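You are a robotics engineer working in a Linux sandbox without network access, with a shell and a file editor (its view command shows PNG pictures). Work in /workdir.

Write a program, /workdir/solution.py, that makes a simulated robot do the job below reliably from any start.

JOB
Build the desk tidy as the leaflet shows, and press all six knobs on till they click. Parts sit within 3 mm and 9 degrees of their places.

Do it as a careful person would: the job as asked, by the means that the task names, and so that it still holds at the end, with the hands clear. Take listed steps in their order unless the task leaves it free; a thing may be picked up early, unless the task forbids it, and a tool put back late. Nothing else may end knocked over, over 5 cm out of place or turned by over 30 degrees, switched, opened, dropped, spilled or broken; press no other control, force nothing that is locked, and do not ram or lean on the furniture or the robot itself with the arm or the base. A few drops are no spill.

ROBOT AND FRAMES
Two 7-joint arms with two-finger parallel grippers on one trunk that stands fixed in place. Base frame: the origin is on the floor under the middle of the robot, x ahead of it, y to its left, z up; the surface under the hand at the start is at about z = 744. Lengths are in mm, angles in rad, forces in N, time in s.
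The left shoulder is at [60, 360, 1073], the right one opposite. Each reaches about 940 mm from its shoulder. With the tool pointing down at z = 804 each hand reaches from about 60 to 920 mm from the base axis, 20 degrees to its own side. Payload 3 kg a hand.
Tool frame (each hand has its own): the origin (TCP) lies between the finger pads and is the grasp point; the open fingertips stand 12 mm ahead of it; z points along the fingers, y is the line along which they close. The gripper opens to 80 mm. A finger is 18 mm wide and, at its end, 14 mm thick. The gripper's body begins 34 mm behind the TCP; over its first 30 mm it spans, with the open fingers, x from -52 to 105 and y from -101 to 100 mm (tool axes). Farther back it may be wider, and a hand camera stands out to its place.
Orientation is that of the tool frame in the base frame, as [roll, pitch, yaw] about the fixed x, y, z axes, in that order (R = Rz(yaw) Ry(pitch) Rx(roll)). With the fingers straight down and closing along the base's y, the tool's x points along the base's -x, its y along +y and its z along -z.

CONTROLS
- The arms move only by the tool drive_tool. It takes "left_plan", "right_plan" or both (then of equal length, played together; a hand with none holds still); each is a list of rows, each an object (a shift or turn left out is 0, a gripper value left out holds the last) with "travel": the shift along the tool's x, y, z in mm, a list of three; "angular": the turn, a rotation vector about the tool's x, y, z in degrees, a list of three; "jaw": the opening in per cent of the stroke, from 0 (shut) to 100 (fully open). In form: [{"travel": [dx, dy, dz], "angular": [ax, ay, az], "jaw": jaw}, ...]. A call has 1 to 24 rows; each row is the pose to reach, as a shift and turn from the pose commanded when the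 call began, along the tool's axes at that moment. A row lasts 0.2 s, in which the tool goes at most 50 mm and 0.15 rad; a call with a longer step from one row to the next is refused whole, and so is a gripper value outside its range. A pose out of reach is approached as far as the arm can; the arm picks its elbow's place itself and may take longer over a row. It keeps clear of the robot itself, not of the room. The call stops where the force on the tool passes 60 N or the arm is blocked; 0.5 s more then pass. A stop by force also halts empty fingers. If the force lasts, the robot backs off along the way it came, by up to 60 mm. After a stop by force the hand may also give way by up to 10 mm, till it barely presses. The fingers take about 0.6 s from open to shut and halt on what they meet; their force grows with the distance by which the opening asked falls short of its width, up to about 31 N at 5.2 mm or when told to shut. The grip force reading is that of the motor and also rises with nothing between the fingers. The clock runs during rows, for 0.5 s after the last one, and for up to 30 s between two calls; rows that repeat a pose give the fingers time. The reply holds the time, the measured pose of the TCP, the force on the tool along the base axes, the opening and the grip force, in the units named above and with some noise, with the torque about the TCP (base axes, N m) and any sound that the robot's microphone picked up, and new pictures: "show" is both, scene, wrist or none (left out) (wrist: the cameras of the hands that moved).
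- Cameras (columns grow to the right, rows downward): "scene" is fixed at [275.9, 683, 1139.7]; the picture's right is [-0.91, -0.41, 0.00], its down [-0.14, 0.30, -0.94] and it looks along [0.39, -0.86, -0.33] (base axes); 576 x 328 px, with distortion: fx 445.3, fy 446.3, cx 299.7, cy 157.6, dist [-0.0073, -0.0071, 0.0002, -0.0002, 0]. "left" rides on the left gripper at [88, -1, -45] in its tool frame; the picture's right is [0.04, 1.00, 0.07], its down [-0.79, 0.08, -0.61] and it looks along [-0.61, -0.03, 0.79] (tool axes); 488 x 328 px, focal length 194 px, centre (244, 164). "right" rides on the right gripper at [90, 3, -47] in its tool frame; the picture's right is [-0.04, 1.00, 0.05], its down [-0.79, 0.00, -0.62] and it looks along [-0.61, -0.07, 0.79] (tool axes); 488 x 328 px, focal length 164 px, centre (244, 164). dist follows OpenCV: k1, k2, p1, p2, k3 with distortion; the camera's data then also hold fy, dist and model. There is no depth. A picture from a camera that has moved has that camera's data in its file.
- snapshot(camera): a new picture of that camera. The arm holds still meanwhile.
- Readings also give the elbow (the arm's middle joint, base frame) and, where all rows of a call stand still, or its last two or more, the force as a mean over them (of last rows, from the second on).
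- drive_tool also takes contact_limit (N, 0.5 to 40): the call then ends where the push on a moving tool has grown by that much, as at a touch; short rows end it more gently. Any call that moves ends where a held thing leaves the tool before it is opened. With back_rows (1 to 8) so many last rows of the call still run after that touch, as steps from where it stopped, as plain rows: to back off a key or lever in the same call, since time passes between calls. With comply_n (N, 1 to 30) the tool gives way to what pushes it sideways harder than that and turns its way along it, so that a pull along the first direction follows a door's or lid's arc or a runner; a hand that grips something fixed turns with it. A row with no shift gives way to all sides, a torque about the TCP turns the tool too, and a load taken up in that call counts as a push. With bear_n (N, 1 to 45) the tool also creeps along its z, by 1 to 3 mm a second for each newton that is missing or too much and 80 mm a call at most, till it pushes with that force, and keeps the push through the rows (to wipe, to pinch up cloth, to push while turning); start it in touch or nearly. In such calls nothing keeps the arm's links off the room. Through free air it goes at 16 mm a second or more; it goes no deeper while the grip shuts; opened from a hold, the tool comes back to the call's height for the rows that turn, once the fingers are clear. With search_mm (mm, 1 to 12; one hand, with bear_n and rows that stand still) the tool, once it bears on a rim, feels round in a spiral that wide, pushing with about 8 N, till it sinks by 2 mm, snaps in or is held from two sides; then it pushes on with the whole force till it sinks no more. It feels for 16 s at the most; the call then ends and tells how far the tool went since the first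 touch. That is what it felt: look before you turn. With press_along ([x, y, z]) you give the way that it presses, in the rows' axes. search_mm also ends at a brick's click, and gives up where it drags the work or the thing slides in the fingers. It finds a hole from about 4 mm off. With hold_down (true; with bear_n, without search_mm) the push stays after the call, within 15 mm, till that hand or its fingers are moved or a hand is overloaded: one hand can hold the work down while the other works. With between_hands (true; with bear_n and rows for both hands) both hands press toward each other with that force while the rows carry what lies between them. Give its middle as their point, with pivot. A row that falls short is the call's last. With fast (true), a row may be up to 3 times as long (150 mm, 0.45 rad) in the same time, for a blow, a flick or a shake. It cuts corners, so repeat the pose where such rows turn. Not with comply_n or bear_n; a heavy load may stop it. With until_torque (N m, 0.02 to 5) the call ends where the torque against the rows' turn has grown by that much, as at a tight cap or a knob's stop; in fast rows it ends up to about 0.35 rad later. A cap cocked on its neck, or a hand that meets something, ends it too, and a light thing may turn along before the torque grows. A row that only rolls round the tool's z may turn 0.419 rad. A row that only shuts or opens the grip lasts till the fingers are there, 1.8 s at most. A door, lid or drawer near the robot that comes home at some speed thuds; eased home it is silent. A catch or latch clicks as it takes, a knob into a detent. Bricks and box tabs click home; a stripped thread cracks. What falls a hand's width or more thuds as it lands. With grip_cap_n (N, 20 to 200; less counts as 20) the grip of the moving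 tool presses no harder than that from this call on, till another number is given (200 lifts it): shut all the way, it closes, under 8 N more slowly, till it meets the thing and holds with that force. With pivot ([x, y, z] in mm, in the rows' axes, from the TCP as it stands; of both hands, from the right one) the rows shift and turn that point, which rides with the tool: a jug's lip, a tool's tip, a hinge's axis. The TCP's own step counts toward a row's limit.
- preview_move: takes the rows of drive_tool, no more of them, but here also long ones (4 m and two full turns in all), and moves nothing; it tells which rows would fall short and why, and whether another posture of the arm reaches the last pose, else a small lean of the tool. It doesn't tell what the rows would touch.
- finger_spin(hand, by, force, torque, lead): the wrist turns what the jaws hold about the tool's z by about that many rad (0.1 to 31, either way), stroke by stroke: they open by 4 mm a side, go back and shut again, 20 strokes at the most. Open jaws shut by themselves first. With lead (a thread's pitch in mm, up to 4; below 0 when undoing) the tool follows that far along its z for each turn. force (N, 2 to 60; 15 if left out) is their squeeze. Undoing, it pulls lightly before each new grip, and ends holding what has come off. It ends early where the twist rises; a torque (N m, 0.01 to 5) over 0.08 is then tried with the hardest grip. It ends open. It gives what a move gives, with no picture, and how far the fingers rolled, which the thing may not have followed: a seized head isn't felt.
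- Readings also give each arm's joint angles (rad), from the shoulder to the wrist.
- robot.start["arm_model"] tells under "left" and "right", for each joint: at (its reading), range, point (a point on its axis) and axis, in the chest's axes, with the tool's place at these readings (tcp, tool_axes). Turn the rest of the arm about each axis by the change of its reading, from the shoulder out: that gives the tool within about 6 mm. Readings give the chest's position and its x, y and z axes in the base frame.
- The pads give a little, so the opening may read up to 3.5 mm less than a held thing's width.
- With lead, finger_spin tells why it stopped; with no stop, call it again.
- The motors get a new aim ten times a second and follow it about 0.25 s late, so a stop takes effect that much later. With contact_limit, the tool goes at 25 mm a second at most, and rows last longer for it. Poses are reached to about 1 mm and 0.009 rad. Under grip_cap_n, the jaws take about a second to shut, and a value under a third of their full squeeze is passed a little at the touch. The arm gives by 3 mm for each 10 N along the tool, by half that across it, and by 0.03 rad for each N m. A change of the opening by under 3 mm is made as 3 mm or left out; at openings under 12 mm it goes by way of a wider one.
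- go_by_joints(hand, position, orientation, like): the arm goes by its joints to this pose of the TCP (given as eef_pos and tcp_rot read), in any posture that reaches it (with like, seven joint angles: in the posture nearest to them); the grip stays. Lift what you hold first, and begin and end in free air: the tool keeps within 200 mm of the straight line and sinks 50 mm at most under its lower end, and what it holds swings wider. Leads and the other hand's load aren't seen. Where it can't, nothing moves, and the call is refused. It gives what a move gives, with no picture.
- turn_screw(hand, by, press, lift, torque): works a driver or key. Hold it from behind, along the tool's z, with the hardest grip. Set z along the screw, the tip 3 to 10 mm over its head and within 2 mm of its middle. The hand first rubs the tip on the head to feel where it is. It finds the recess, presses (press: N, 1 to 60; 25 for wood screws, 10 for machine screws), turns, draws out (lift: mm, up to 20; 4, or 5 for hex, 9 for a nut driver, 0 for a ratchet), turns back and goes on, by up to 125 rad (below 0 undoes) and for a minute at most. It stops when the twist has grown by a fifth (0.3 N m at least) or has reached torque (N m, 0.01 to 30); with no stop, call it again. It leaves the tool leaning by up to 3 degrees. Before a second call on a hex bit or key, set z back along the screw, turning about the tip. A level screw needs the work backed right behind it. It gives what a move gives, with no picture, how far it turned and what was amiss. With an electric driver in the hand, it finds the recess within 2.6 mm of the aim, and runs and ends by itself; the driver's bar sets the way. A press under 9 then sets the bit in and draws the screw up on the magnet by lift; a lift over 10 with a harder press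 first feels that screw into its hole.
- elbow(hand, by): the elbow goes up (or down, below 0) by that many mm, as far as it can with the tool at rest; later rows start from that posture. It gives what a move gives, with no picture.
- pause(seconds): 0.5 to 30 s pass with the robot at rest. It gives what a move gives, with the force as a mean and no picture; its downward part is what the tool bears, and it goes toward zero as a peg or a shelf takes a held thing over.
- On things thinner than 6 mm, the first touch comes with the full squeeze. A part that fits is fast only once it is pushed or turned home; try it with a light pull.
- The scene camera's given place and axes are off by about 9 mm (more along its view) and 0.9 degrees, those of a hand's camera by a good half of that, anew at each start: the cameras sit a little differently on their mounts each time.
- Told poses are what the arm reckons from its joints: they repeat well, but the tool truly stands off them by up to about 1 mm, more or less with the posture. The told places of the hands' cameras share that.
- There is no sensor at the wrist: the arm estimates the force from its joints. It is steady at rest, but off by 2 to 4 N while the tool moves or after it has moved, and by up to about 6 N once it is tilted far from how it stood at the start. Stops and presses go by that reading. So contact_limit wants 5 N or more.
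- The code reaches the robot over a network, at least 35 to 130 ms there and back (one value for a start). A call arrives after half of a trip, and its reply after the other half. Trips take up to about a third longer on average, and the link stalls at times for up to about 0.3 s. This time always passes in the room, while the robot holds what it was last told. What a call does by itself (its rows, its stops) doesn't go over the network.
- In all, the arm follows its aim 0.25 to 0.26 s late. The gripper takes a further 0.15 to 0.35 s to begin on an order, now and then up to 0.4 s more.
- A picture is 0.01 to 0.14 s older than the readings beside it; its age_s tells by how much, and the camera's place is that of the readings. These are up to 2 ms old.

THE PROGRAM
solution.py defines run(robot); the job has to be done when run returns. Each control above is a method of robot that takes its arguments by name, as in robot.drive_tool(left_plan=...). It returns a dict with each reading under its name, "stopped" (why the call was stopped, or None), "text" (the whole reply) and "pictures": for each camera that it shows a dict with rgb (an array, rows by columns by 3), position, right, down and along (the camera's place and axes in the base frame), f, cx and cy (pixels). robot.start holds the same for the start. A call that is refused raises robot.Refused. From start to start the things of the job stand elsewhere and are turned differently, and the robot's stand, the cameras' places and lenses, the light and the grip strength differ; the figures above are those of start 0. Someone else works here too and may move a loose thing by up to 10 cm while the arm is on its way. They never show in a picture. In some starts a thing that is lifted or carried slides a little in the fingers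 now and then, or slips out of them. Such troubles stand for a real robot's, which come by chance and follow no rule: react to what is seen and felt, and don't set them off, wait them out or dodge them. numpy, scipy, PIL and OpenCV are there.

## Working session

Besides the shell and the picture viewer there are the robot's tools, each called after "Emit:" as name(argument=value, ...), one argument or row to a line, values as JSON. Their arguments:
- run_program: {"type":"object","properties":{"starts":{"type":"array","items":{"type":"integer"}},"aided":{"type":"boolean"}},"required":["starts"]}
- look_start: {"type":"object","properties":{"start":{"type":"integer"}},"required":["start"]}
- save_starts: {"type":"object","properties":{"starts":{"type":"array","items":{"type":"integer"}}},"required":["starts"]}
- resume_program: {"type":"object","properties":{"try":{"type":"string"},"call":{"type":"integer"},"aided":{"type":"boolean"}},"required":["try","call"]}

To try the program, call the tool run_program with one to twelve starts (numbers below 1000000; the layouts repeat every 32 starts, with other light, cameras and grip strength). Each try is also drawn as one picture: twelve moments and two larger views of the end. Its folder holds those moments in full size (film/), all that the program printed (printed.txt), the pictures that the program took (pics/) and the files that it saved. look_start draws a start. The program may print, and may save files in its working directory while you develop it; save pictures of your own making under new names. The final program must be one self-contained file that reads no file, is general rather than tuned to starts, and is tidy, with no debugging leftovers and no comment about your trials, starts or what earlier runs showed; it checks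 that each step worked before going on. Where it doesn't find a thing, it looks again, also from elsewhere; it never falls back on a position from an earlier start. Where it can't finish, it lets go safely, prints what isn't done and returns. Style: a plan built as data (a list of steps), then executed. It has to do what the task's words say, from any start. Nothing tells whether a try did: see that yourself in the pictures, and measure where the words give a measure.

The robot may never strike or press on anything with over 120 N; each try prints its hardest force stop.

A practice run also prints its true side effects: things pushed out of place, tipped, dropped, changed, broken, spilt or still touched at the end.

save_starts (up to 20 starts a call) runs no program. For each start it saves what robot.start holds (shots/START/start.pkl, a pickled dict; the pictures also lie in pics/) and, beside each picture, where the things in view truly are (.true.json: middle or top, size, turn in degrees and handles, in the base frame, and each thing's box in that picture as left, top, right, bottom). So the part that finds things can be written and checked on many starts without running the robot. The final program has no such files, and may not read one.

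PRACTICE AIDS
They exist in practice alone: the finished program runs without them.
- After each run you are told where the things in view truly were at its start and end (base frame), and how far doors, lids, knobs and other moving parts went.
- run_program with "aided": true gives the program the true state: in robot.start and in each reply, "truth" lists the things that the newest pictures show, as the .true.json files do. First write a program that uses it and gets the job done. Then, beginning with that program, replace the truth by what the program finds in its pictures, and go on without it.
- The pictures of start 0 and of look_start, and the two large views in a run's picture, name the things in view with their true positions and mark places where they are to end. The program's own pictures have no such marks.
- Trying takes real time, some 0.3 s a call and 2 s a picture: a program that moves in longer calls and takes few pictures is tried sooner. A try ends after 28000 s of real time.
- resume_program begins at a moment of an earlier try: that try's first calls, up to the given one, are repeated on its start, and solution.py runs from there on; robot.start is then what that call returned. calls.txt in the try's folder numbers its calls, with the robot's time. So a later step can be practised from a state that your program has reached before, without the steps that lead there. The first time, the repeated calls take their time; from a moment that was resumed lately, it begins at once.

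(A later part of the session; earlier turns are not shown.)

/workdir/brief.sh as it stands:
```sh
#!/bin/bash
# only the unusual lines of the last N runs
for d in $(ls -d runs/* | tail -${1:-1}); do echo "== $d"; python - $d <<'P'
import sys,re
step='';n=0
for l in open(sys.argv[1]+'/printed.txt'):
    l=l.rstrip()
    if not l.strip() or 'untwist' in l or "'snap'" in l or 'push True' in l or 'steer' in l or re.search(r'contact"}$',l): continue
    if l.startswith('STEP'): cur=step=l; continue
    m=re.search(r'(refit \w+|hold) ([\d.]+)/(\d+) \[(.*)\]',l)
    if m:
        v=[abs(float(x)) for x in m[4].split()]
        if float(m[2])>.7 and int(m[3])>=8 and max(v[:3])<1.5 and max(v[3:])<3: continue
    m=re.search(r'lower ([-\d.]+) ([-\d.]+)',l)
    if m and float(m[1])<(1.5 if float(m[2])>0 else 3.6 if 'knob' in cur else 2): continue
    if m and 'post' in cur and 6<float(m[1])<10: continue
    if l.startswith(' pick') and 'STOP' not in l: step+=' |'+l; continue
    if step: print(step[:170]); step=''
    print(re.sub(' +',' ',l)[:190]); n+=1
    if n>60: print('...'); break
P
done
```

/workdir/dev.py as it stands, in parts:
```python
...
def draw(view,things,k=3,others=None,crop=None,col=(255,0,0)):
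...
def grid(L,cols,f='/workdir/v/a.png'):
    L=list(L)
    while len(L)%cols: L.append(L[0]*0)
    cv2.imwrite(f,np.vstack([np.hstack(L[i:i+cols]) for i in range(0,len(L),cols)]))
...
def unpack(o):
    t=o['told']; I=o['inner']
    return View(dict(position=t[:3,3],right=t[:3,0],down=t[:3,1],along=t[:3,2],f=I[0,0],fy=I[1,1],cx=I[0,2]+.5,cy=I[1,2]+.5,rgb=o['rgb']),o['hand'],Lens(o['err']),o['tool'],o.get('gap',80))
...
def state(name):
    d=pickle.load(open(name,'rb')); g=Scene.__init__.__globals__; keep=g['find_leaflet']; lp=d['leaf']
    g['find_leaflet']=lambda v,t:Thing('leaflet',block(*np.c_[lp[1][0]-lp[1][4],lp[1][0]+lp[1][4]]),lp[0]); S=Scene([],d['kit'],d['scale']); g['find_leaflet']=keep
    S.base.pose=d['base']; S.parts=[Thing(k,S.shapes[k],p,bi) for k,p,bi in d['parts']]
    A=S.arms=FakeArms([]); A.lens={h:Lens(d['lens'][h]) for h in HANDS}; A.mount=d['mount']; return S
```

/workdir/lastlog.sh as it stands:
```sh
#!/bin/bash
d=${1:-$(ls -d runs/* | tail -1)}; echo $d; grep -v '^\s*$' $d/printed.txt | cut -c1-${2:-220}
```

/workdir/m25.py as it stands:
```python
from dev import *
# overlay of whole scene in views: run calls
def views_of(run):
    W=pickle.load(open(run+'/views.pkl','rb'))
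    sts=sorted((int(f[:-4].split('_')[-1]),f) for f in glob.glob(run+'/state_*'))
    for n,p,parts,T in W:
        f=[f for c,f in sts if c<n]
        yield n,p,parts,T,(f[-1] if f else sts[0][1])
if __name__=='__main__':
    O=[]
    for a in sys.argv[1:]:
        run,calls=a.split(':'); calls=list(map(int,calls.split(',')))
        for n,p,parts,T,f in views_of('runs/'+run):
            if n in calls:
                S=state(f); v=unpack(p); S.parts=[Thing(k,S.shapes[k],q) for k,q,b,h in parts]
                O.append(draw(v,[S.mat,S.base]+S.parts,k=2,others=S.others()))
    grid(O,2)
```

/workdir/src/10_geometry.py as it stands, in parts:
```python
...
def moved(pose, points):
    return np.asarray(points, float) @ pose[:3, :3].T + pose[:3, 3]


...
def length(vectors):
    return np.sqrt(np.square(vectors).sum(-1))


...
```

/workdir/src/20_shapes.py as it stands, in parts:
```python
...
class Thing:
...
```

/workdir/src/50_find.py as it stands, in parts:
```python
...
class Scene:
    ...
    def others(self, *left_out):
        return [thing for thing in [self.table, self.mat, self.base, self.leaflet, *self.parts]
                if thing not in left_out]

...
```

Emit:
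run_program(
  starts=[130,128,141],
  aided=true,
)

```text
start 130: the program ran to its end; ended at 971 s after 593 calls; force stops 0; side effects: none; picture: runs/019_start130/film.png
truly, at the start (base frame, mm): grooved post middle [698.0, 498.0, 776.0], turned 53.0 degrees; grooved post middle [501.0, 371.0, 776.0], turned 50.0 degrees; grooved post middle [815.0, 372.0, 776.0], turned 147.0 degrees; grooved post middle [573.0, -170.0, 786.0], turned -156.0 degrees; grooved post middle [709.0, -195.0, 776.0], turned -162.0 degrees; grooved post middle [858.0, 185.0, 749.0], turned 106.0 degrees; teal tidy panel middle [632.0, 312.0, 788.0], turned -85.0 degrees; teal tidy panel middle [719.0, -46.0, 788.0], turned -85.0 degrees; yellow tidy panel middle [689.0, 317.0, 787.0], turned 95.0 degrees; yellow tidy panel middle [776.0, -42.0, 787.0], turned 95.0 degrees; orange tidy panel middle [575.0, 308.0, 781.0], turned 95.0 degrees; purple divider middle [747.0, 322.0, 780.0], turned 95.0 degrees; pink tidy panel middle [662.0, -51.0, 773.0], turned 95.0 degrees; pink tidy panel middle [604.0, -56.0, 773.0], turned -85.0 degrees; raspberry knob middle [509.0, 203.0, 746.0], turned 30.0 degrees; raspberry knob middle [573.0, -44.0, 756.0], turned 56.0 degrees
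truly, at the end (base frame, mm): grooved post middle [690.0, 134.0, 798.0], turned 4.0 degrees; grooved post middle [696.0, 67.0, 798.0], turned -84.0 degrees; grooved post middle [757.0, 140.0, 798.0], turned 94.0 degrees; grooved post middle [685.0, 201.0, 798.0], turned -175.0 degrees; grooved post middle [763.0, 73.0, 798.0], turned 94.0 degrees; grooved post middle [752.0, 207.0, 798.0], turned -175.0 degrees; teal tidy panel middle [754.0, 174.0, 796.0], turned -86.0 degrees; teal tidy panel middle [760.0, 107.0, 796.0], turned -85.0 degrees; yellow tidy panel middle [719.0, 204.0, 795.0], turned 5.0 degrees; yellow tidy panel middle [729.0, 70.0, 795.0], turned 5.0 degrees; orange tidy panel middle [723.0, 137.0, 790.0], turned -174.0 degrees; pink tidy panel middle [692.0, 101.0, 782.0], turned 95.0 degrees; raspberry knob middle [763.0, 73.0, 845.0], turned 110.0 degrees; raspberry knob middle [752.0, 207.0, 845.0], turned 139.0 degrees; raspberry knob middle [685.0, 201.0, 845.0], turned -108.0 degrees; raspberry knob middle [696.0, 67.0, 845.0], turned -107.0 degrees

start 128: the program ran to its end; ended at 942 s after 546 calls; force stops 0; side effects: none; picture: runs/019_start128/film.png
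truly, at the start (base frame, mm): grooved post middle [594.0, -81.0, 791.0], turned -87.0 degrees; grooved post middle [594.0, 38.0, 791.0], turned -84.0 degrees; grooved post middle [835.0, 16.0, 791.0], turned 171.0 degrees; grooved post middle [538.0, -378.0, 781.0], turned 52.0 degrees; grooved post middle [586.0, -150.0, 791.0], turned 108.0 degrees; grooved post middle [847.0, -315.0, 754.0], turned -100.0 degrees; teal tidy panel middle [703.0, 113.0, 792.0], turned -100.0 degrees; teal tidy panel middle [695.0, -246.0, 792.0], turned 80.0 degrees; yellow tidy panel middle [648.0, 123.0, 791.0], turned 80.0 degrees; yellow tidy panel middle [751.0, -256.0, 791.0], turned 80.0 degrees; orange tidy panel middle [813.0, 94.0, 786.0], turned 80.0 degrees; purple divider middle [758.0, 103.0, 785.0], turned -100.0 degrees; pink tidy panel middle [640.0, -236.0, 778.0], turned -100.0 degrees; pink tidy panel middle [585.0, -226.0, 778.0], turned -100.0 degrees; raspberry knob middle [517.0, -158.0, 752.0], turned 169.0 degrees; raspberry knob middle [709.0, 259.0, 752.0], turned -152.0 degrees
truly, at the end (base frame, mm): grooved post middle [765.0, -144.0, 802.0], turned -100.0 degrees; grooved post middle [712.0, -68.0, 802.0], turned -100.0 degrees; grooved post middle [777.0, -80.0, 802.0], turned 169.0 degrees; grooved post middle [724.0, -4.0, 802.0], turned 80.0 degrees; grooved post middle [701.0, -132.0, 802.0], turned 80.0 degrees; grooved post middle [789.0, -16.0, 802.0], turned -99.0 degrees; teal tidy panel middle [783.0, -48.0, 801.0], turned -101.0 degrees; teal tidy panel middle [771.0, -112.0, 801.0], turned 80.0 degrees; yellow tidy panel middle [755.0, -10.0, 800.0], turned -10.0 degrees; yellow tidy panel middle [796.0, -184.0, 762.0], turned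 -77.0 degrees; orange tidy panel middle [813.0, 94.0, 786.0], turned 80.0 degrees; purple divider middle [758.0, 103.0, 785.0], turned -100.0 degrees; pink tidy panel middle [640.0, -236.0, 778.0], turned -100.0 degrees; pink tidy panel middle [586.0, -226.0, 778.0], turned -100.0 degrees; raspberry knob middle [517.0, -158.0, 752.0], turned 169.0 degrees; raspberry knob middle [709.0, 259.0, 752.0], turned -152.0 degrees

start 141: the program ran to its end; ended at 1072 s after 707 calls; force stops 0; side effects: the hand isn't clear of tidy panel; picture: runs/019_start141/film.png
truly, at the start (base frame, mm): grooved post middle [474.0, 290.0, 797.0], turned 118.0 degrees; grooved post middle [440.0, 157.0, 787.0], turned 99.0 degrees; grooved post middle [795.0, 277.0, 760.0], turned 87.0 degrees; grooved post middle [505.0, -146.0, 797.0], turned 10.0 degrees; grooved post middle [510.0, -201.0, 797.0], turned -116.0 degrees; grooved post middle [710.0, -283.0, 787.0], turned -38.0 degrees; teal tidy panel middle [567.0, 214.0, 798.0], turned -85.0 degrees; teal tidy panel middle [653.0, -139.0, 798.0], turned 95.0 degrees; yellow tidy panel middle [511.0, 210.0, 797.0], turned 95.0 degrees; yellow tidy panel middle [710.0, -134.0, 797.0], turned 95.0 degrees; orange tidy panel middle [680.0, 224.0, 791.0], turned 95.0 degrees; purple divider middle [540.0, -148.0, 791.0], turned 95.0 degrees; pink tidy panel middle [597.0, -144.0, 784.0], turned 95.0 degrees; pink tidy panel middle [624.0, 219.0, 784.0], turned -85.0 degrees; raspberry knob middle [458.0, 357.0, 757.0], turned -19.0 degrees; raspberry knob middle [485.0, 69.0, 767.0], turned 153.0 degrees
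truly, at the end (base frame, mm): grooved post middle [620.0, 105.0, 808.0], turned 95.0 degrees; grooved post middle [625.0, 39.0, 808.0], turned 95.0 degrees; grooved post middle [690.0, 45.0, 808.0], turned -173.0 degrees; grooved post middle [686.0, 111.0, 808.0], turned 5.0 degrees; grooved post middle [631.0, -27.0, 808.0], turned -85.0 degrees; grooved post middle [696.0, -21.0, 808.0], turned -85.0 degrees; teal tidy panel middle [687.0, 78.0, 807.0], turned -86.0 degrees; teal tidy panel middle [694.0, 11.0, 807.0], turned 95.0 degrees; yellow tidy panel middle [510.0, 206.0, 797.0], turned 95.0 degrees; yellow tidy panel middle [710.0, -134.0, 797.0], turned 95.0 degrees; orange tidy panel middle [680.0, 224.0, 791.0], turned 95.0 degrees; purple divider middle [540.0, -148.0, 791.0], turned 95.0 degrees; pink tidy panel middle [597.0, -143.0, 784.0], turned 95.0 degrees; pink tidy panel middle [624.0, 219.0, 784.0], turned -85.0 degrees; raspberry knob middle [485.0, 69.0, 767.0], turned 153.0 degrees; raspberry knob middle [443.0, 212.0, 757.0], turned -45.0 degrees
```

```bash
cd /workdir && ./brief.sh 3 | cut -c1-200
```

```text
== runs/019_start128
scale 0.9339257609097753 kit [698.74 -66.02 754.04] {}
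STEP 1 back left post call 89
 pick right 17.1 [169, -235, 7] lean-10 hd-179 -> [-72, 30, 17] lean-10 hd0 STOPOVER t=151
STEP 3 front middle post call 157 | pick right 1.6 [-104, -110, 72] lean0 hd27 -> [15, 0, 84] lean0 hd0  t=267
 #166 {'stopped': 'stopped in row 5 (right hand): the held thing left the tool; the commanded pose is now the measured one'}
front middle post: the post part slipped out of the fingers
 searched #179 missing [] [('post', 0.46, 0.13), ('post', 0.42, 0.14), ('post', 0.42, 0.96)]
STEP 4 front right post call 199 | pick left 6.9 [-128, -64, 21] lean19 hd161 -> [9, -70, 87] lean-59 hd179  t=337
 SLID post true-believed in tool axes [-3.17 0.04 0.01] tilt 175 0 after fit [-3.03 0.01 0.27]
 lower 19.9 66.1 [ -0.35 0.53 -85.94] [0.6 0.5 1. ]
 lower 20.1 66.1 [ -1.4 0.34 -86.13] [-0.3 0.6 -0.7]
 lower 20.1 66.1 [ 0.39 0.53 -86.03] [-0.9 1.2 0.2]
 lower 20.1 66.1 [ -0.63 0.51 -86.03] [0.6 0.8 0.7]
 lower 20.0 66.1 [ -0.64 -1.22 -85.93] [ 0.8 -0.1 0.5]
 lower 20.1 66.1 [ -1.81 -0.4 -86.03] [0.1 1.3 1.4]
 lower 19.7 66.1 [ 1.64 0.71 -85.63] [-0.8 1.5 1. ]
front right post: it does not go in
 #253 WIDE2 0.89/156 [ 0.02 -0.12 2.53 0.07 -5.61 0.3 ]
 DIVERT [-109, 23, 75] lean-64 hd-119
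STEP 5 front left post call 292 | pick right 1.9 [-111, -358, 62] lean9 hd152 -> [14, 71, 84] lean9 hd0  t=478
 #302 {'stopped': 'stopped in row 20 (right hand): the held thing left the tool; the commanded pose is now the measured one', 'heard': 'thud'}
front left post: the post part slipped out of the fingers
 searched #314 missing [] [('post', 0.56, 0.92)]
 pick right 24.2 [-80, -133, 38] lean-30 hd-67 -> [-76, 30, 19] lean-30 hd180 STOPOVER t=522
 | pick right 8.5 [-142, 30, 17] lean-50 hd179 -> [10, 71, 89] lean39 hd0  t=561
 #344 {'stopped': 'stopped in row 5 (right hand): the held thing left the tool; the commanded pose is now the measured one'}
front left post: the post part slipped out of the fingers
 searched #356 missing [] [('post', 0.45, 0.35), ('post', 0.41, 0.33), ('post', 0.4, 0.3), ('post', 0.38, 0.37), ('post', 0.36, 0.0), ('post', 0.35, 0.3), ('post', 0.34, 0.37), ('post', 0.33
 pick right 11.7 [-140, -72, 18] lean11 hd137 -> [-108, -45, 74] lean-70 hd119 STOPOVER t=598
 SLID post true-believed in tool axes [ 0.24 -0.39 -1.57] tilt 177 0 after fit [ 0.32 -0.39 -1.93]
 | pick left 1.6 [-105, -50, 72] lean0 hd-59 -> [14, 71, 84] lean0 hd0  t=638
 #383 refit post 0.87/114 [-0.4 1.97 0.01 -0.36]
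 #385 refit post 0.96/114 [-0.97 2.39 -0.04 0.33]
 #389 {'stopped': 'stopped in row 4 (left hand): the held thing left the tool; the commanded pose is now the measured one'}
front left post: the post part slipped out of the fingers
 searched #403 missing [] [('post', 0.51, 0.0), ('post', 0.49, 0.32), ('post', 0.4, 0.98)]
 pick left 16.3 [-166, -51, 19] lean0 hd-98 -> [-105, 30, 25] lean0 hd0 STOPOVER t=690
 SLID post true-believed in tool axes [ 0.28 -0.44 0.66] tilt 84 90 after fit [ 1.05 -0.17 1.29]
 SLID post true-believed in tool axes [0.73 0.64 2.13] tilt 84 90 after fit [0.79 0.36 2. ]
 lower 2.0 -1.0 [-0.81 -0.04 0.05] [-0.4 1.8 0.5]
STEP 9 right yellow side panel call 525 | pick right 1.7 [90, -190, 55] lean0 hd90 -> [50, -70, 64] lean0 hd0  t=901
 #534 {'stopped': 'stopped in row 12 (right hand): the held thing left the tool; the commanded pose is now the measured one', 'heard': 'thud'}
right yellow side panel: the yellow part slipped out of the fingers
 searched #546 missing [] [('yellow', 1.0, 0.61), ('yellow', 0.7, 0.97)]
right yellow side panel: no hand gets at it
right yellow side panel: no hand gets at it
right yellow side panel: no hand gets at it
right yellow side panel: no hand gets at it
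right yellow side panel: no hand gets at it
right yellow side panel: no hand gets at it
right yellow side panel: no hand gets at it
right yellow side panel: no hand gets at it
right yellow side panel: no hand gets at it
TROUBLE it failed too often
== runs/019_start130
scale 0.9600248822929311 kit [675.17 132.86 748.87] {}
STEP 0 back middle post call 68
 pick left 20.5 [160, 32, 12] lean-10 hd-168 -> [-118, -70, 17] lean-10 hd-180 STOPOVER t=102
STEP 1 back left post call 111
 pick right 12.9 [-121, -70, 17] lean-50 hd-180 -> [-84, 66, 77] lean40 hd90 STOPOVER t=192
STEP 6 left teal back panel call 247 | pick left 1.6 [-30, 189, 72] lean0 hd-90 -> [85, 35, 81] lean0 hd-89  t=432
 SLID teal true-believed in tool axes [ 1.68 0.89 -0.55] tilt 0 0 after fit [ 2.29 1.03 -0.48]
STEP 8 left yellow side panel call 289 | pick left 1.8 [30, 190, 55] lean0 hd-90 -> [49, 71, 64] lean0 hd-179  t=502
 #309 refit seat 0.84/61 [ 0.36 -0.31 -1.63 -0.11]
STEP 12 left pink front panel call 377 | pick left 4.1 [-90, -190, 47] lean0 hd-90 -> [15, 35, 61] lean0 hd-89  t=657
 #382 kit 0.75 0.75/114 [ 0.11 -0.02 -0.04]
STEP 14 back middle knob call 418 | pick left 3.6 [-160, 6, 9] lean4 hd179 -> [84, 1, 108] lean29 hd-89  t=729
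 lower 4.4 5.0 [-0.1 -0.55 9.37] [-1.5 -0.7 1.7]
 lower 4.5 5.0 [-1.15 0.14 9.47] [-2.4 -0.4 0.6]
 lower 4.5 5.0 [-0.21 0.56 9.47] [-2.1 -0.1 0.2]
 lower 4.4 5.0 [-0.07 0.96 9.37] [-1.5 -1.3 0.9]
 lower 4.5 5.0 [-0.35 -1.13 9.47] [-1.2 -1.9 0.4]
 lower 4.6 5.0 [-1.45 0.07 9.57] [-1.7 -0.8 0.3]
STEP 16 back right knob call 496 | pick left 3.2 [-166, 86, 5] lean14 hd-170 -> [85, -69, 107] lean14 hd-89  t=833
 lower 3.1 5.0 [-0.26 -0.42 8.11] [-3.3 -0.3 6.1]
STEP 18 front right knob call 546 | pick left 2.7 [-107, -250, 14] lean0 hd24 -> [16, -69, 105] lean0 hd-89  t=901
 #551 refit knob 0.95/40 [-0.26 -0.23 -0. 3.29]
STEP 19 front left knob call 569 | pick left 3.0 [-33, 367, 3] lean0 hd15 -> [16, 71, 105] lean0 hd-89  t=933
ALL DONE
== runs/019_start141
scale 0.9459540010628634 kit [609.92 37.79 759.28] {}
STEP 2 back right post call 113 | pick right 1.6 [77, -347, 62] lean0 hd47 -> [84, -69, 84] lean0 hd0  t=193
 SLID post true-believed in tool axes [-1.79 0.69 1.14] tilt 0 0 after fit [-0.65 0.47 0.17]
STEP 4 front right post call 174 | pick left 1.6 [-126, -243, 72] lean0 hd149 -> [15, -70, 84] lean0 hd0  t=279
 #187 {'stopped': 'stopped in row 4 (left hand): the held thing left the tool; the commanded pose is now the measured one'}
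front right post: the post part slipped out of the fingers
 searched #202 missing [] [('post', 0.77, 0.88)]
 pick right 16.1 [-48, -266, 20] lean20 hd163 -> [-39, -295, 61] lean-70 hd-60 STOPOVER t=337
STEP 8 left yellow side panel call 308 | pick right 1.7 [-90, 190, 55] lean0 hd90 -> [49, 70, 64] lean0 hd0  t=510
 lower 15.6 57.3 [-0.05 0.76 72.8 ] [ 0.5 -1.3 0.1]
 lower 14.9 57.3 [-0.63 0.24 72.17] [ 1. -1.6 0.5]
 lower 16.6 57.3 [ 0.59 -0.1 73.76] [ 1.2 -1.8 0.8]
left yellow side panel: it does not go in
 #339 WIDE2 0.87/121 [-3.48 0.08 -1.82 0. -0.32 0.27]
 DIVERT [-90, 186, 54] lean0 hd90
 | pick right 1.7 [-90, 190, 55] lean0 hd90 -> [50, 70, 64] lean0 hd0  t=573
 lower 16.4 57.3 [-0.4 -0.08 73.61] [ 0.9 -1.6 -0.5]
 lower 16.3 57.3 [-0.66 0.44 73.51] [ 0.1 -0.3 -0.5]
 lower 16.5 57.3 [ 0.66 0.05 73.76] [ 0. -0.3 0.4]
left yellow side panel: it does not go in
 #383 WIDE2 0.89/121 [-4.05 -0.1 -2.11 0.03 -0.46 0.13]
 DIVERT [-90, 185, 53] lean0 hd89
 | pick right 1.7 [-90, 190, 55] lean0 hd90 -> [50, 70, 64] lean0 hd0  t=635
 lower 16.0 57.3 [-1.07 -0.06 73.25] [ 0. -2.4 0.1]
 lower 17.3 57.3 [ 1.3 0.18 74.46] [ 0.1 -1.2 -0.2]
 lower 17.4 57.3 [ 0.4 1.3 74.56] [ 0.1 -1.2 -0.8]
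left yellow side panel: it does not go in
 #427 WIDE2 0.88/121 [-2.35 -0.19 -0.87 0.06 -0.1 0.07]
 DIVERT [-90, 187, 55] lean0 hd89
 | pick right 1.7 [-90, 190, 55] lean0 hd90 -> [51, 70, 64] lean0 hd0  t=696
 SLID yellow true-believed in tool axes [-2.29 -0.09 -1.02] tilt 0 0 after fit [-2.03 0.27 -0.98]
 lower 16.6 57.3 [ 0.66 0.11 73.87] [ 0.4 -0.6 -0.1]
 lower 16.4 57.3 [-0.13 1.58 73.67] [ 0.4 -1.3 -0.2]
 lower 16.3 57.3 [-0.21 -0.72 73.57] [ 0.2 -1.5 0.7]
left yellow side panel: it does not go in
 #471 WIDE2 0.85/117 [-3.77 -0.12 -1.69 0.06 -0.68 0.14]
 DIVERT [-90, 186, 54] lean-1 hd89
 lower 6.4 6.1 [ 0.92 0.38 12.59] [ 0.1 -2.9 0. ]
 | pick right 1.7 [-90, 190, 55] lean0 hd90 -> [51, 70, 64] lean0 hd0  t=764
 SLID yellow true-believed in tool axes [-2.07 0.02 -0.29] tilt 0 0 after fit [-1.77 0.35 -0.22]
 lower 16.9 57.3 [-0.79 1.13 74.05] [ 0.8 -1.2 -1.1]
 lower 17.0 57.3 [ 0.38 -0.42 74.15] [ 0.2 -1.9 -0.3]
 lower 15.7 57.3 [-2.52 0.78 72.85] [-0.5 -1.8 -1.1]
left yellow side panel: it does not go in
 #522 WIDE2 0.86/116 [-4.07 0.1 -1.63 0.02 -1.15 0.27]
 DIVERT [-90, 185, 54] lean-1 hd90
 | pick right 1.7 [-90, 190, 55] lean0 hd90 -> [51, 70, 64] lean0 hd0  t=829
 SLID yellow true-believed in tool axes [-1.89 0.07 -0.52] tilt 0 0 after fit [-1.63 0.44 -0.52]
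 lower 17.2 57.3 [ 0.55 -0.23 74.45] [-0.2 -1.6 -0.4]
 lower 16.0 57.3 [-1.54 -0.05 73.25] [ 0.8 -2.6 -0.8]
 lower 17.2 57.3 [ 1.47 -0.02 74.38] [-1.5 -1.6 -0.6]
left yellow side panel: it does not go in
 #566 WIDE2 0.91/121 [-3.84 -0.01 -1.88 0.05 0.21 0.13]
 DIVERT [-90, 186, 53] lean0 hd89
 | pick right 1.7 [-90, 190, 55] lean0 hd90 -> [51, 70, 64] lean0 hd0  t=891
 SLID yellow true-believed in tool axes [-1.81 -0.48 -1.11] tilt 0 0 after fit [-1.63 -0.36 -1. ]
 lower 15.2 57.3 [-1.7 0.17 72.44] [ 0.4 -1.9 -0.1]
 lower 16.7 57.3 [ 0.41 0.19 73.99] [-0.6 -1.3 -1. ]
 lower 16.1 57.3 [ 0.08 -0.17 73.34] [ 0.2 -2.3 -0.3]
left yellow side panel: it does not go in
 #610 WIDE2 0.90/121 [-4.44 0.07 -2.36 0.04 -0.21 0.17]
 DIVERT [-90, 186, 53] lean0 hd90
 SLID yellow true-believed in tool axes [-2. 0.6 -0.29] tilt 0 0 after fit [-2.01 0.45 -0.17]
 lower 4.0 6.1 [ 1.51 -0.08 10.11] [ 0.4 -0.8 -1.6]
 | pick right 1.7 [-90, 190, 55] lean0 hd90 -> [51, 70, 64] lean0 hd0  t=959
 SLID yellow true-believed in tool axes [-2.75 -0.19 -0.43] tilt 0 0 after fit [-2.53 0.05 -0.36]
 lower 18.4 57.3 [ 1.51 -0.07 75.65] [-1.3 -2.1 -0.9]
 lower 17.5 57.3 [-1.09 0.06 74.8 ] [ 0. -1.9 0.4]
 lower 17.4 57.3 [-0.96 0.35 74.7 ] [ 0.8 -1.7 -0.5]
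left yellow side panel: it does not go in
 #659 WIDE2 0.92/122 [-3.24 -0.06 -0.35 0.03 0.23 0.16]
...
```

```bash
cd /workdir
./lastlog.sh runs/019_start141 170 | grep -A16 'STEP 8' ; ./lastlog.sh runs/019_start141 170 | grep -E 'refit yellow' | tail -16;  ./lastlog.sh runs/019_start141 170 | tail -12; cat > m29.py <<'E'
from m25 import *
run=sys.argv[1]; kind=sys.argv[2]; calls=list(map(int,sys.argv[3:])); O=[]
for n,p,parts,T,f in views_of('runs/'+run):
    if n in calls:
        S=state(f); v=unpack(p); S.parts=[Thing(k,S.shapes[k],q) for k,q,b,h in parts]
        t=min((o for o in S.parts if o.kind==kind),key=lambda o:length(o.position-v.tool[:3,3]))
        P=np.vstack(t.shape.solids); mid=moved(t.pose,(P.min(0)+P.max(0))/2)
        print(n,v.hand,mid,[(x['centre'],x['yaw'],x['tilt']) for x in T or [] if kind in x['name'] and length(x['centre']-mid)<30],v.tool[:3,3])
        O.append(draw(v,[t],k=4,others=S.others(),crop=560))
grid(O,3)
E
python m29.py 019_start141 yellow 311 312 313 314 315 316 317 318 319 320 339
```

```text
STEP 8 left yellow side panel call 308
 pick right 1.7 [-90, 190, 55] lean0 hd90 -> [49, 70, 64] lean0 hd0  t=510
  #311 refit yellow 0.93/74 [ 0.48 -0.01 -0.   -0.94]
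  #313 refit yellow 0.93/38 [-0.11 -0.01  0.    0.48]
  #318 hold 0.81/32 [-0.15 -0.05 -0.16  0.09 -0.05 -0.07]
  #318 refit post 0.95/113 [-0.39 -0.28 -0.   -0.77]
  #318 refit post 0.97/87 [ 0.22 -0.35  0.    1.11]
  steer [-0.72  0.51 76.78] [ 0.11 -0.05  0.02]
    #323 {'stopped': "stopped in row 9 (right hand): contact"}
  lower 15.6 57.3 [-0.05  0.76 72.8 ] [ 0.5 -1.3  0.1]
  steer [ 0.05  0.05 77.47] [-0.07  0.05 -0.49]
    #328 {'stopped': "stopped in row 9 (right hand): contact"}
  lower 14.9 57.3 [-0.63  0.24 72.17] [ 1.  -1.6  0.5]
  steer [-0.23  0.23 76.07] [-0.07  0.05 -0.49]
    #333 {'stopped': "stopped in row 8 (right hand): contact"}
  lower 16.6 57.3 [ 0.59 -0.1  73.76] [ 1.2 -1.8  0.8]
left yellow side panel: it does not go in
  #355 refit yellow 0.92/74 [-0.07 -0.03 -0.   -0.29]
  #357 refit yellow 0.99/38 [-0.08  0.01  0.    0.35]
  #399 refit yellow 0.92/74 [-0.15 -0.06 -0.   -0.23]
  #401 refit yellow 0.95/38 [0.05 0.01 0.   0.32]
  #443 refit yellow 0.93/74 [-0.1   0.04  0.   -0.16]
  #445 refit yellow 0.89/38 [0.17 0.02 0.   0.34]
  #492 refit yellow 0.92/74 [-0.23  0.03  0.   -0.2 ]
  #494 refit yellow 0.88/38 [ 0.33  0.04 -0.    0.03]
  #538 refit yellow 0.93/74 [ 0.2  -0.05 -0.   -0.14]
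  #540 refit yellow 0.89/74 [ 0.33  0.08 -0.02  0.45]
  #582 refit yellow 0.93/74 [ 0.09 -0.02 -0.   -0.45]
  #584 refit yellow 0.97/38 [-0.25  0.01  0.    0.38]
  #631 refit yellow 0.95/74 [-1.09  0.1   0.    0.15]
  #633 refit yellow 0.97/38 [ 1.17  0.12 -0.   -0.14]
  #675 refit yellow 0.92/74 [ 0.36 -0.01  0.01 -0.15]
  #677 refit yellow 0.62/38 [-0.46 -0.05 -0.01  0.27]
    #692 {'stopped': "stopped in row 9 (right hand): contact"}
  lower 15.7 57.3 [-0.78  0.16 72.97] [ 0.3 -0.9 -1.8]
  steer [-0.52 -0.91 75.26] [-0.2   0.05 -0.08]
    #697 {'stopped': "stopped in row 8 (right hand): contact"}
  lower 15.9 57.3 [-0.12  0.28 73.16] [-2.8 -1.1 -1.8]
left yellow side panel: it does not go in
  #703 WIDE2 0.86/118 [-5.69 -0.1  -2.9   0.04  0.12  0.23]
 DIVERT [-90, 184, 52] lean0 hd90
  #705 hold 0.92/30 [-0.16 -0.09 -0.13  0.1  -0.08 -0.11]
    #707 {'stopped': 'stopped in row 14 (right hand): the held thing left the tool; the commanded pose is now the measured one'}
left yellow side panel: the yellow part slipped out of the fingers
TROUBLE it failed too often
311 right [510.12 209.29 796.86] [([511.0, 210.0, 797.0], 95.0, 0)] [454.99 209.57 898.73]
313 right [510.35 209.31 796.86] [([511.0, 210.0, 797.0], 95.0, 0)] [510.55 209.16 836.31]
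318 right [650.63 107.52 901.25] [([652.0, 108.0, 902.0], 5.0, 0)] [650.36 107.44 916.4 ]
339 right [434.14 -40.16 996.75] [([434.0, -40.0, 996.0], 0.0, 1)] [ 430.1  -40.2 1009.9]
339 left [434.14 -40.16 996.75] [([434.0, -40.0, 996.0], 0.0, 1)] [ 429.6  149.8 1010.6]
```

View /workdir/v/a.png

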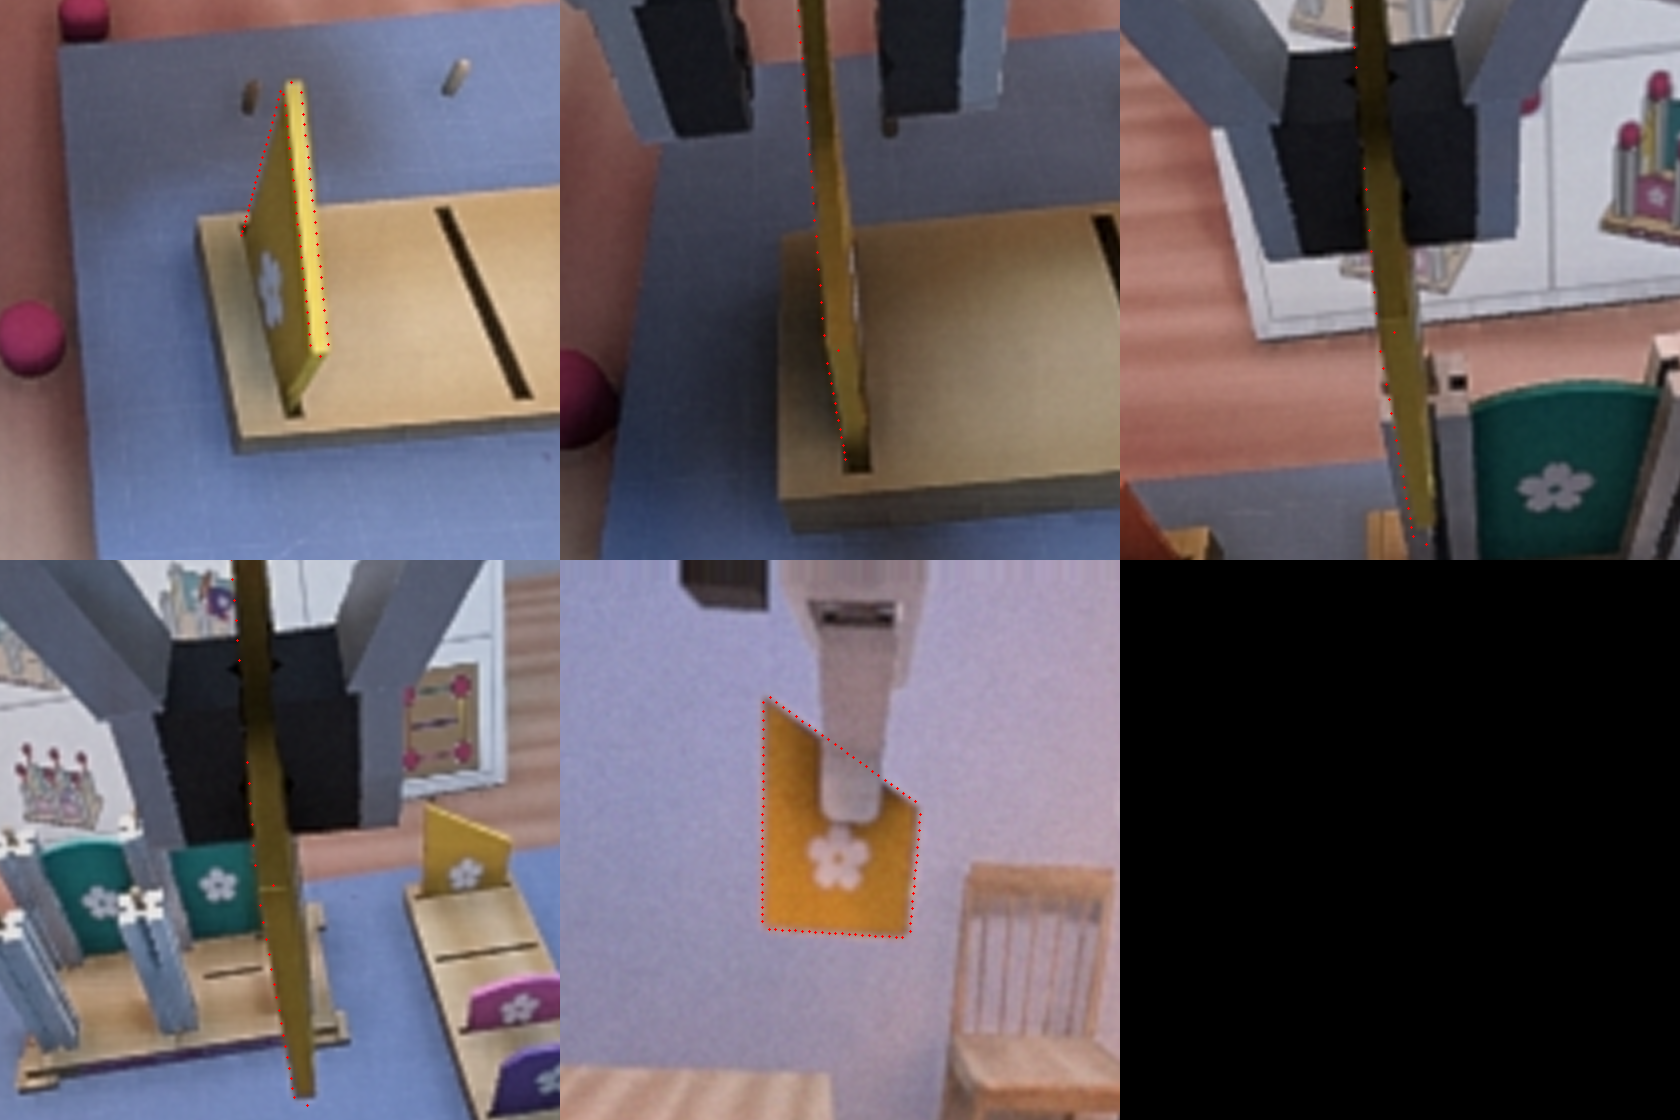

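```bash
cd /workdir && ls && wc -l src/*.py
```

```text
ba.py
brief.sh
build.py
c1
cal
cal_all.py
dev.py
ed.py
kits.py
lastlog.sh
lg.py
lib0.py
m10.py
m11.py
m12.py
m13.py
m14.py
m15.py
m16.py
m17.py
m18.py
m19.py
m2.py
m20.py
m21.py
m22.py
m23.py
m24.py
m25.py
m26.py
m27.py
m28.py
m29.py
m3.py
m4.py
m5.py
m6.py
m7.py
m8.py
m9.py
meas.py
mk.sh
mont.py
pics
runs
shots
solution.py
src
src_bak1
start0
surv.py
t_collect.py
t_common.py
t_elbow.py
t_knob.py
t_knob2.py
t_main.py
t_show.py
up.py
v
  149 src/10_geometry.py
  207 src/20_shapes.py
  214 src/30_fit.py
  212 src/40_arms.py
  395 src/50_find.py
  258 src/60_plan.py
   33 src/70_steps.py
  415 src/80_build.py
 1883 total
```

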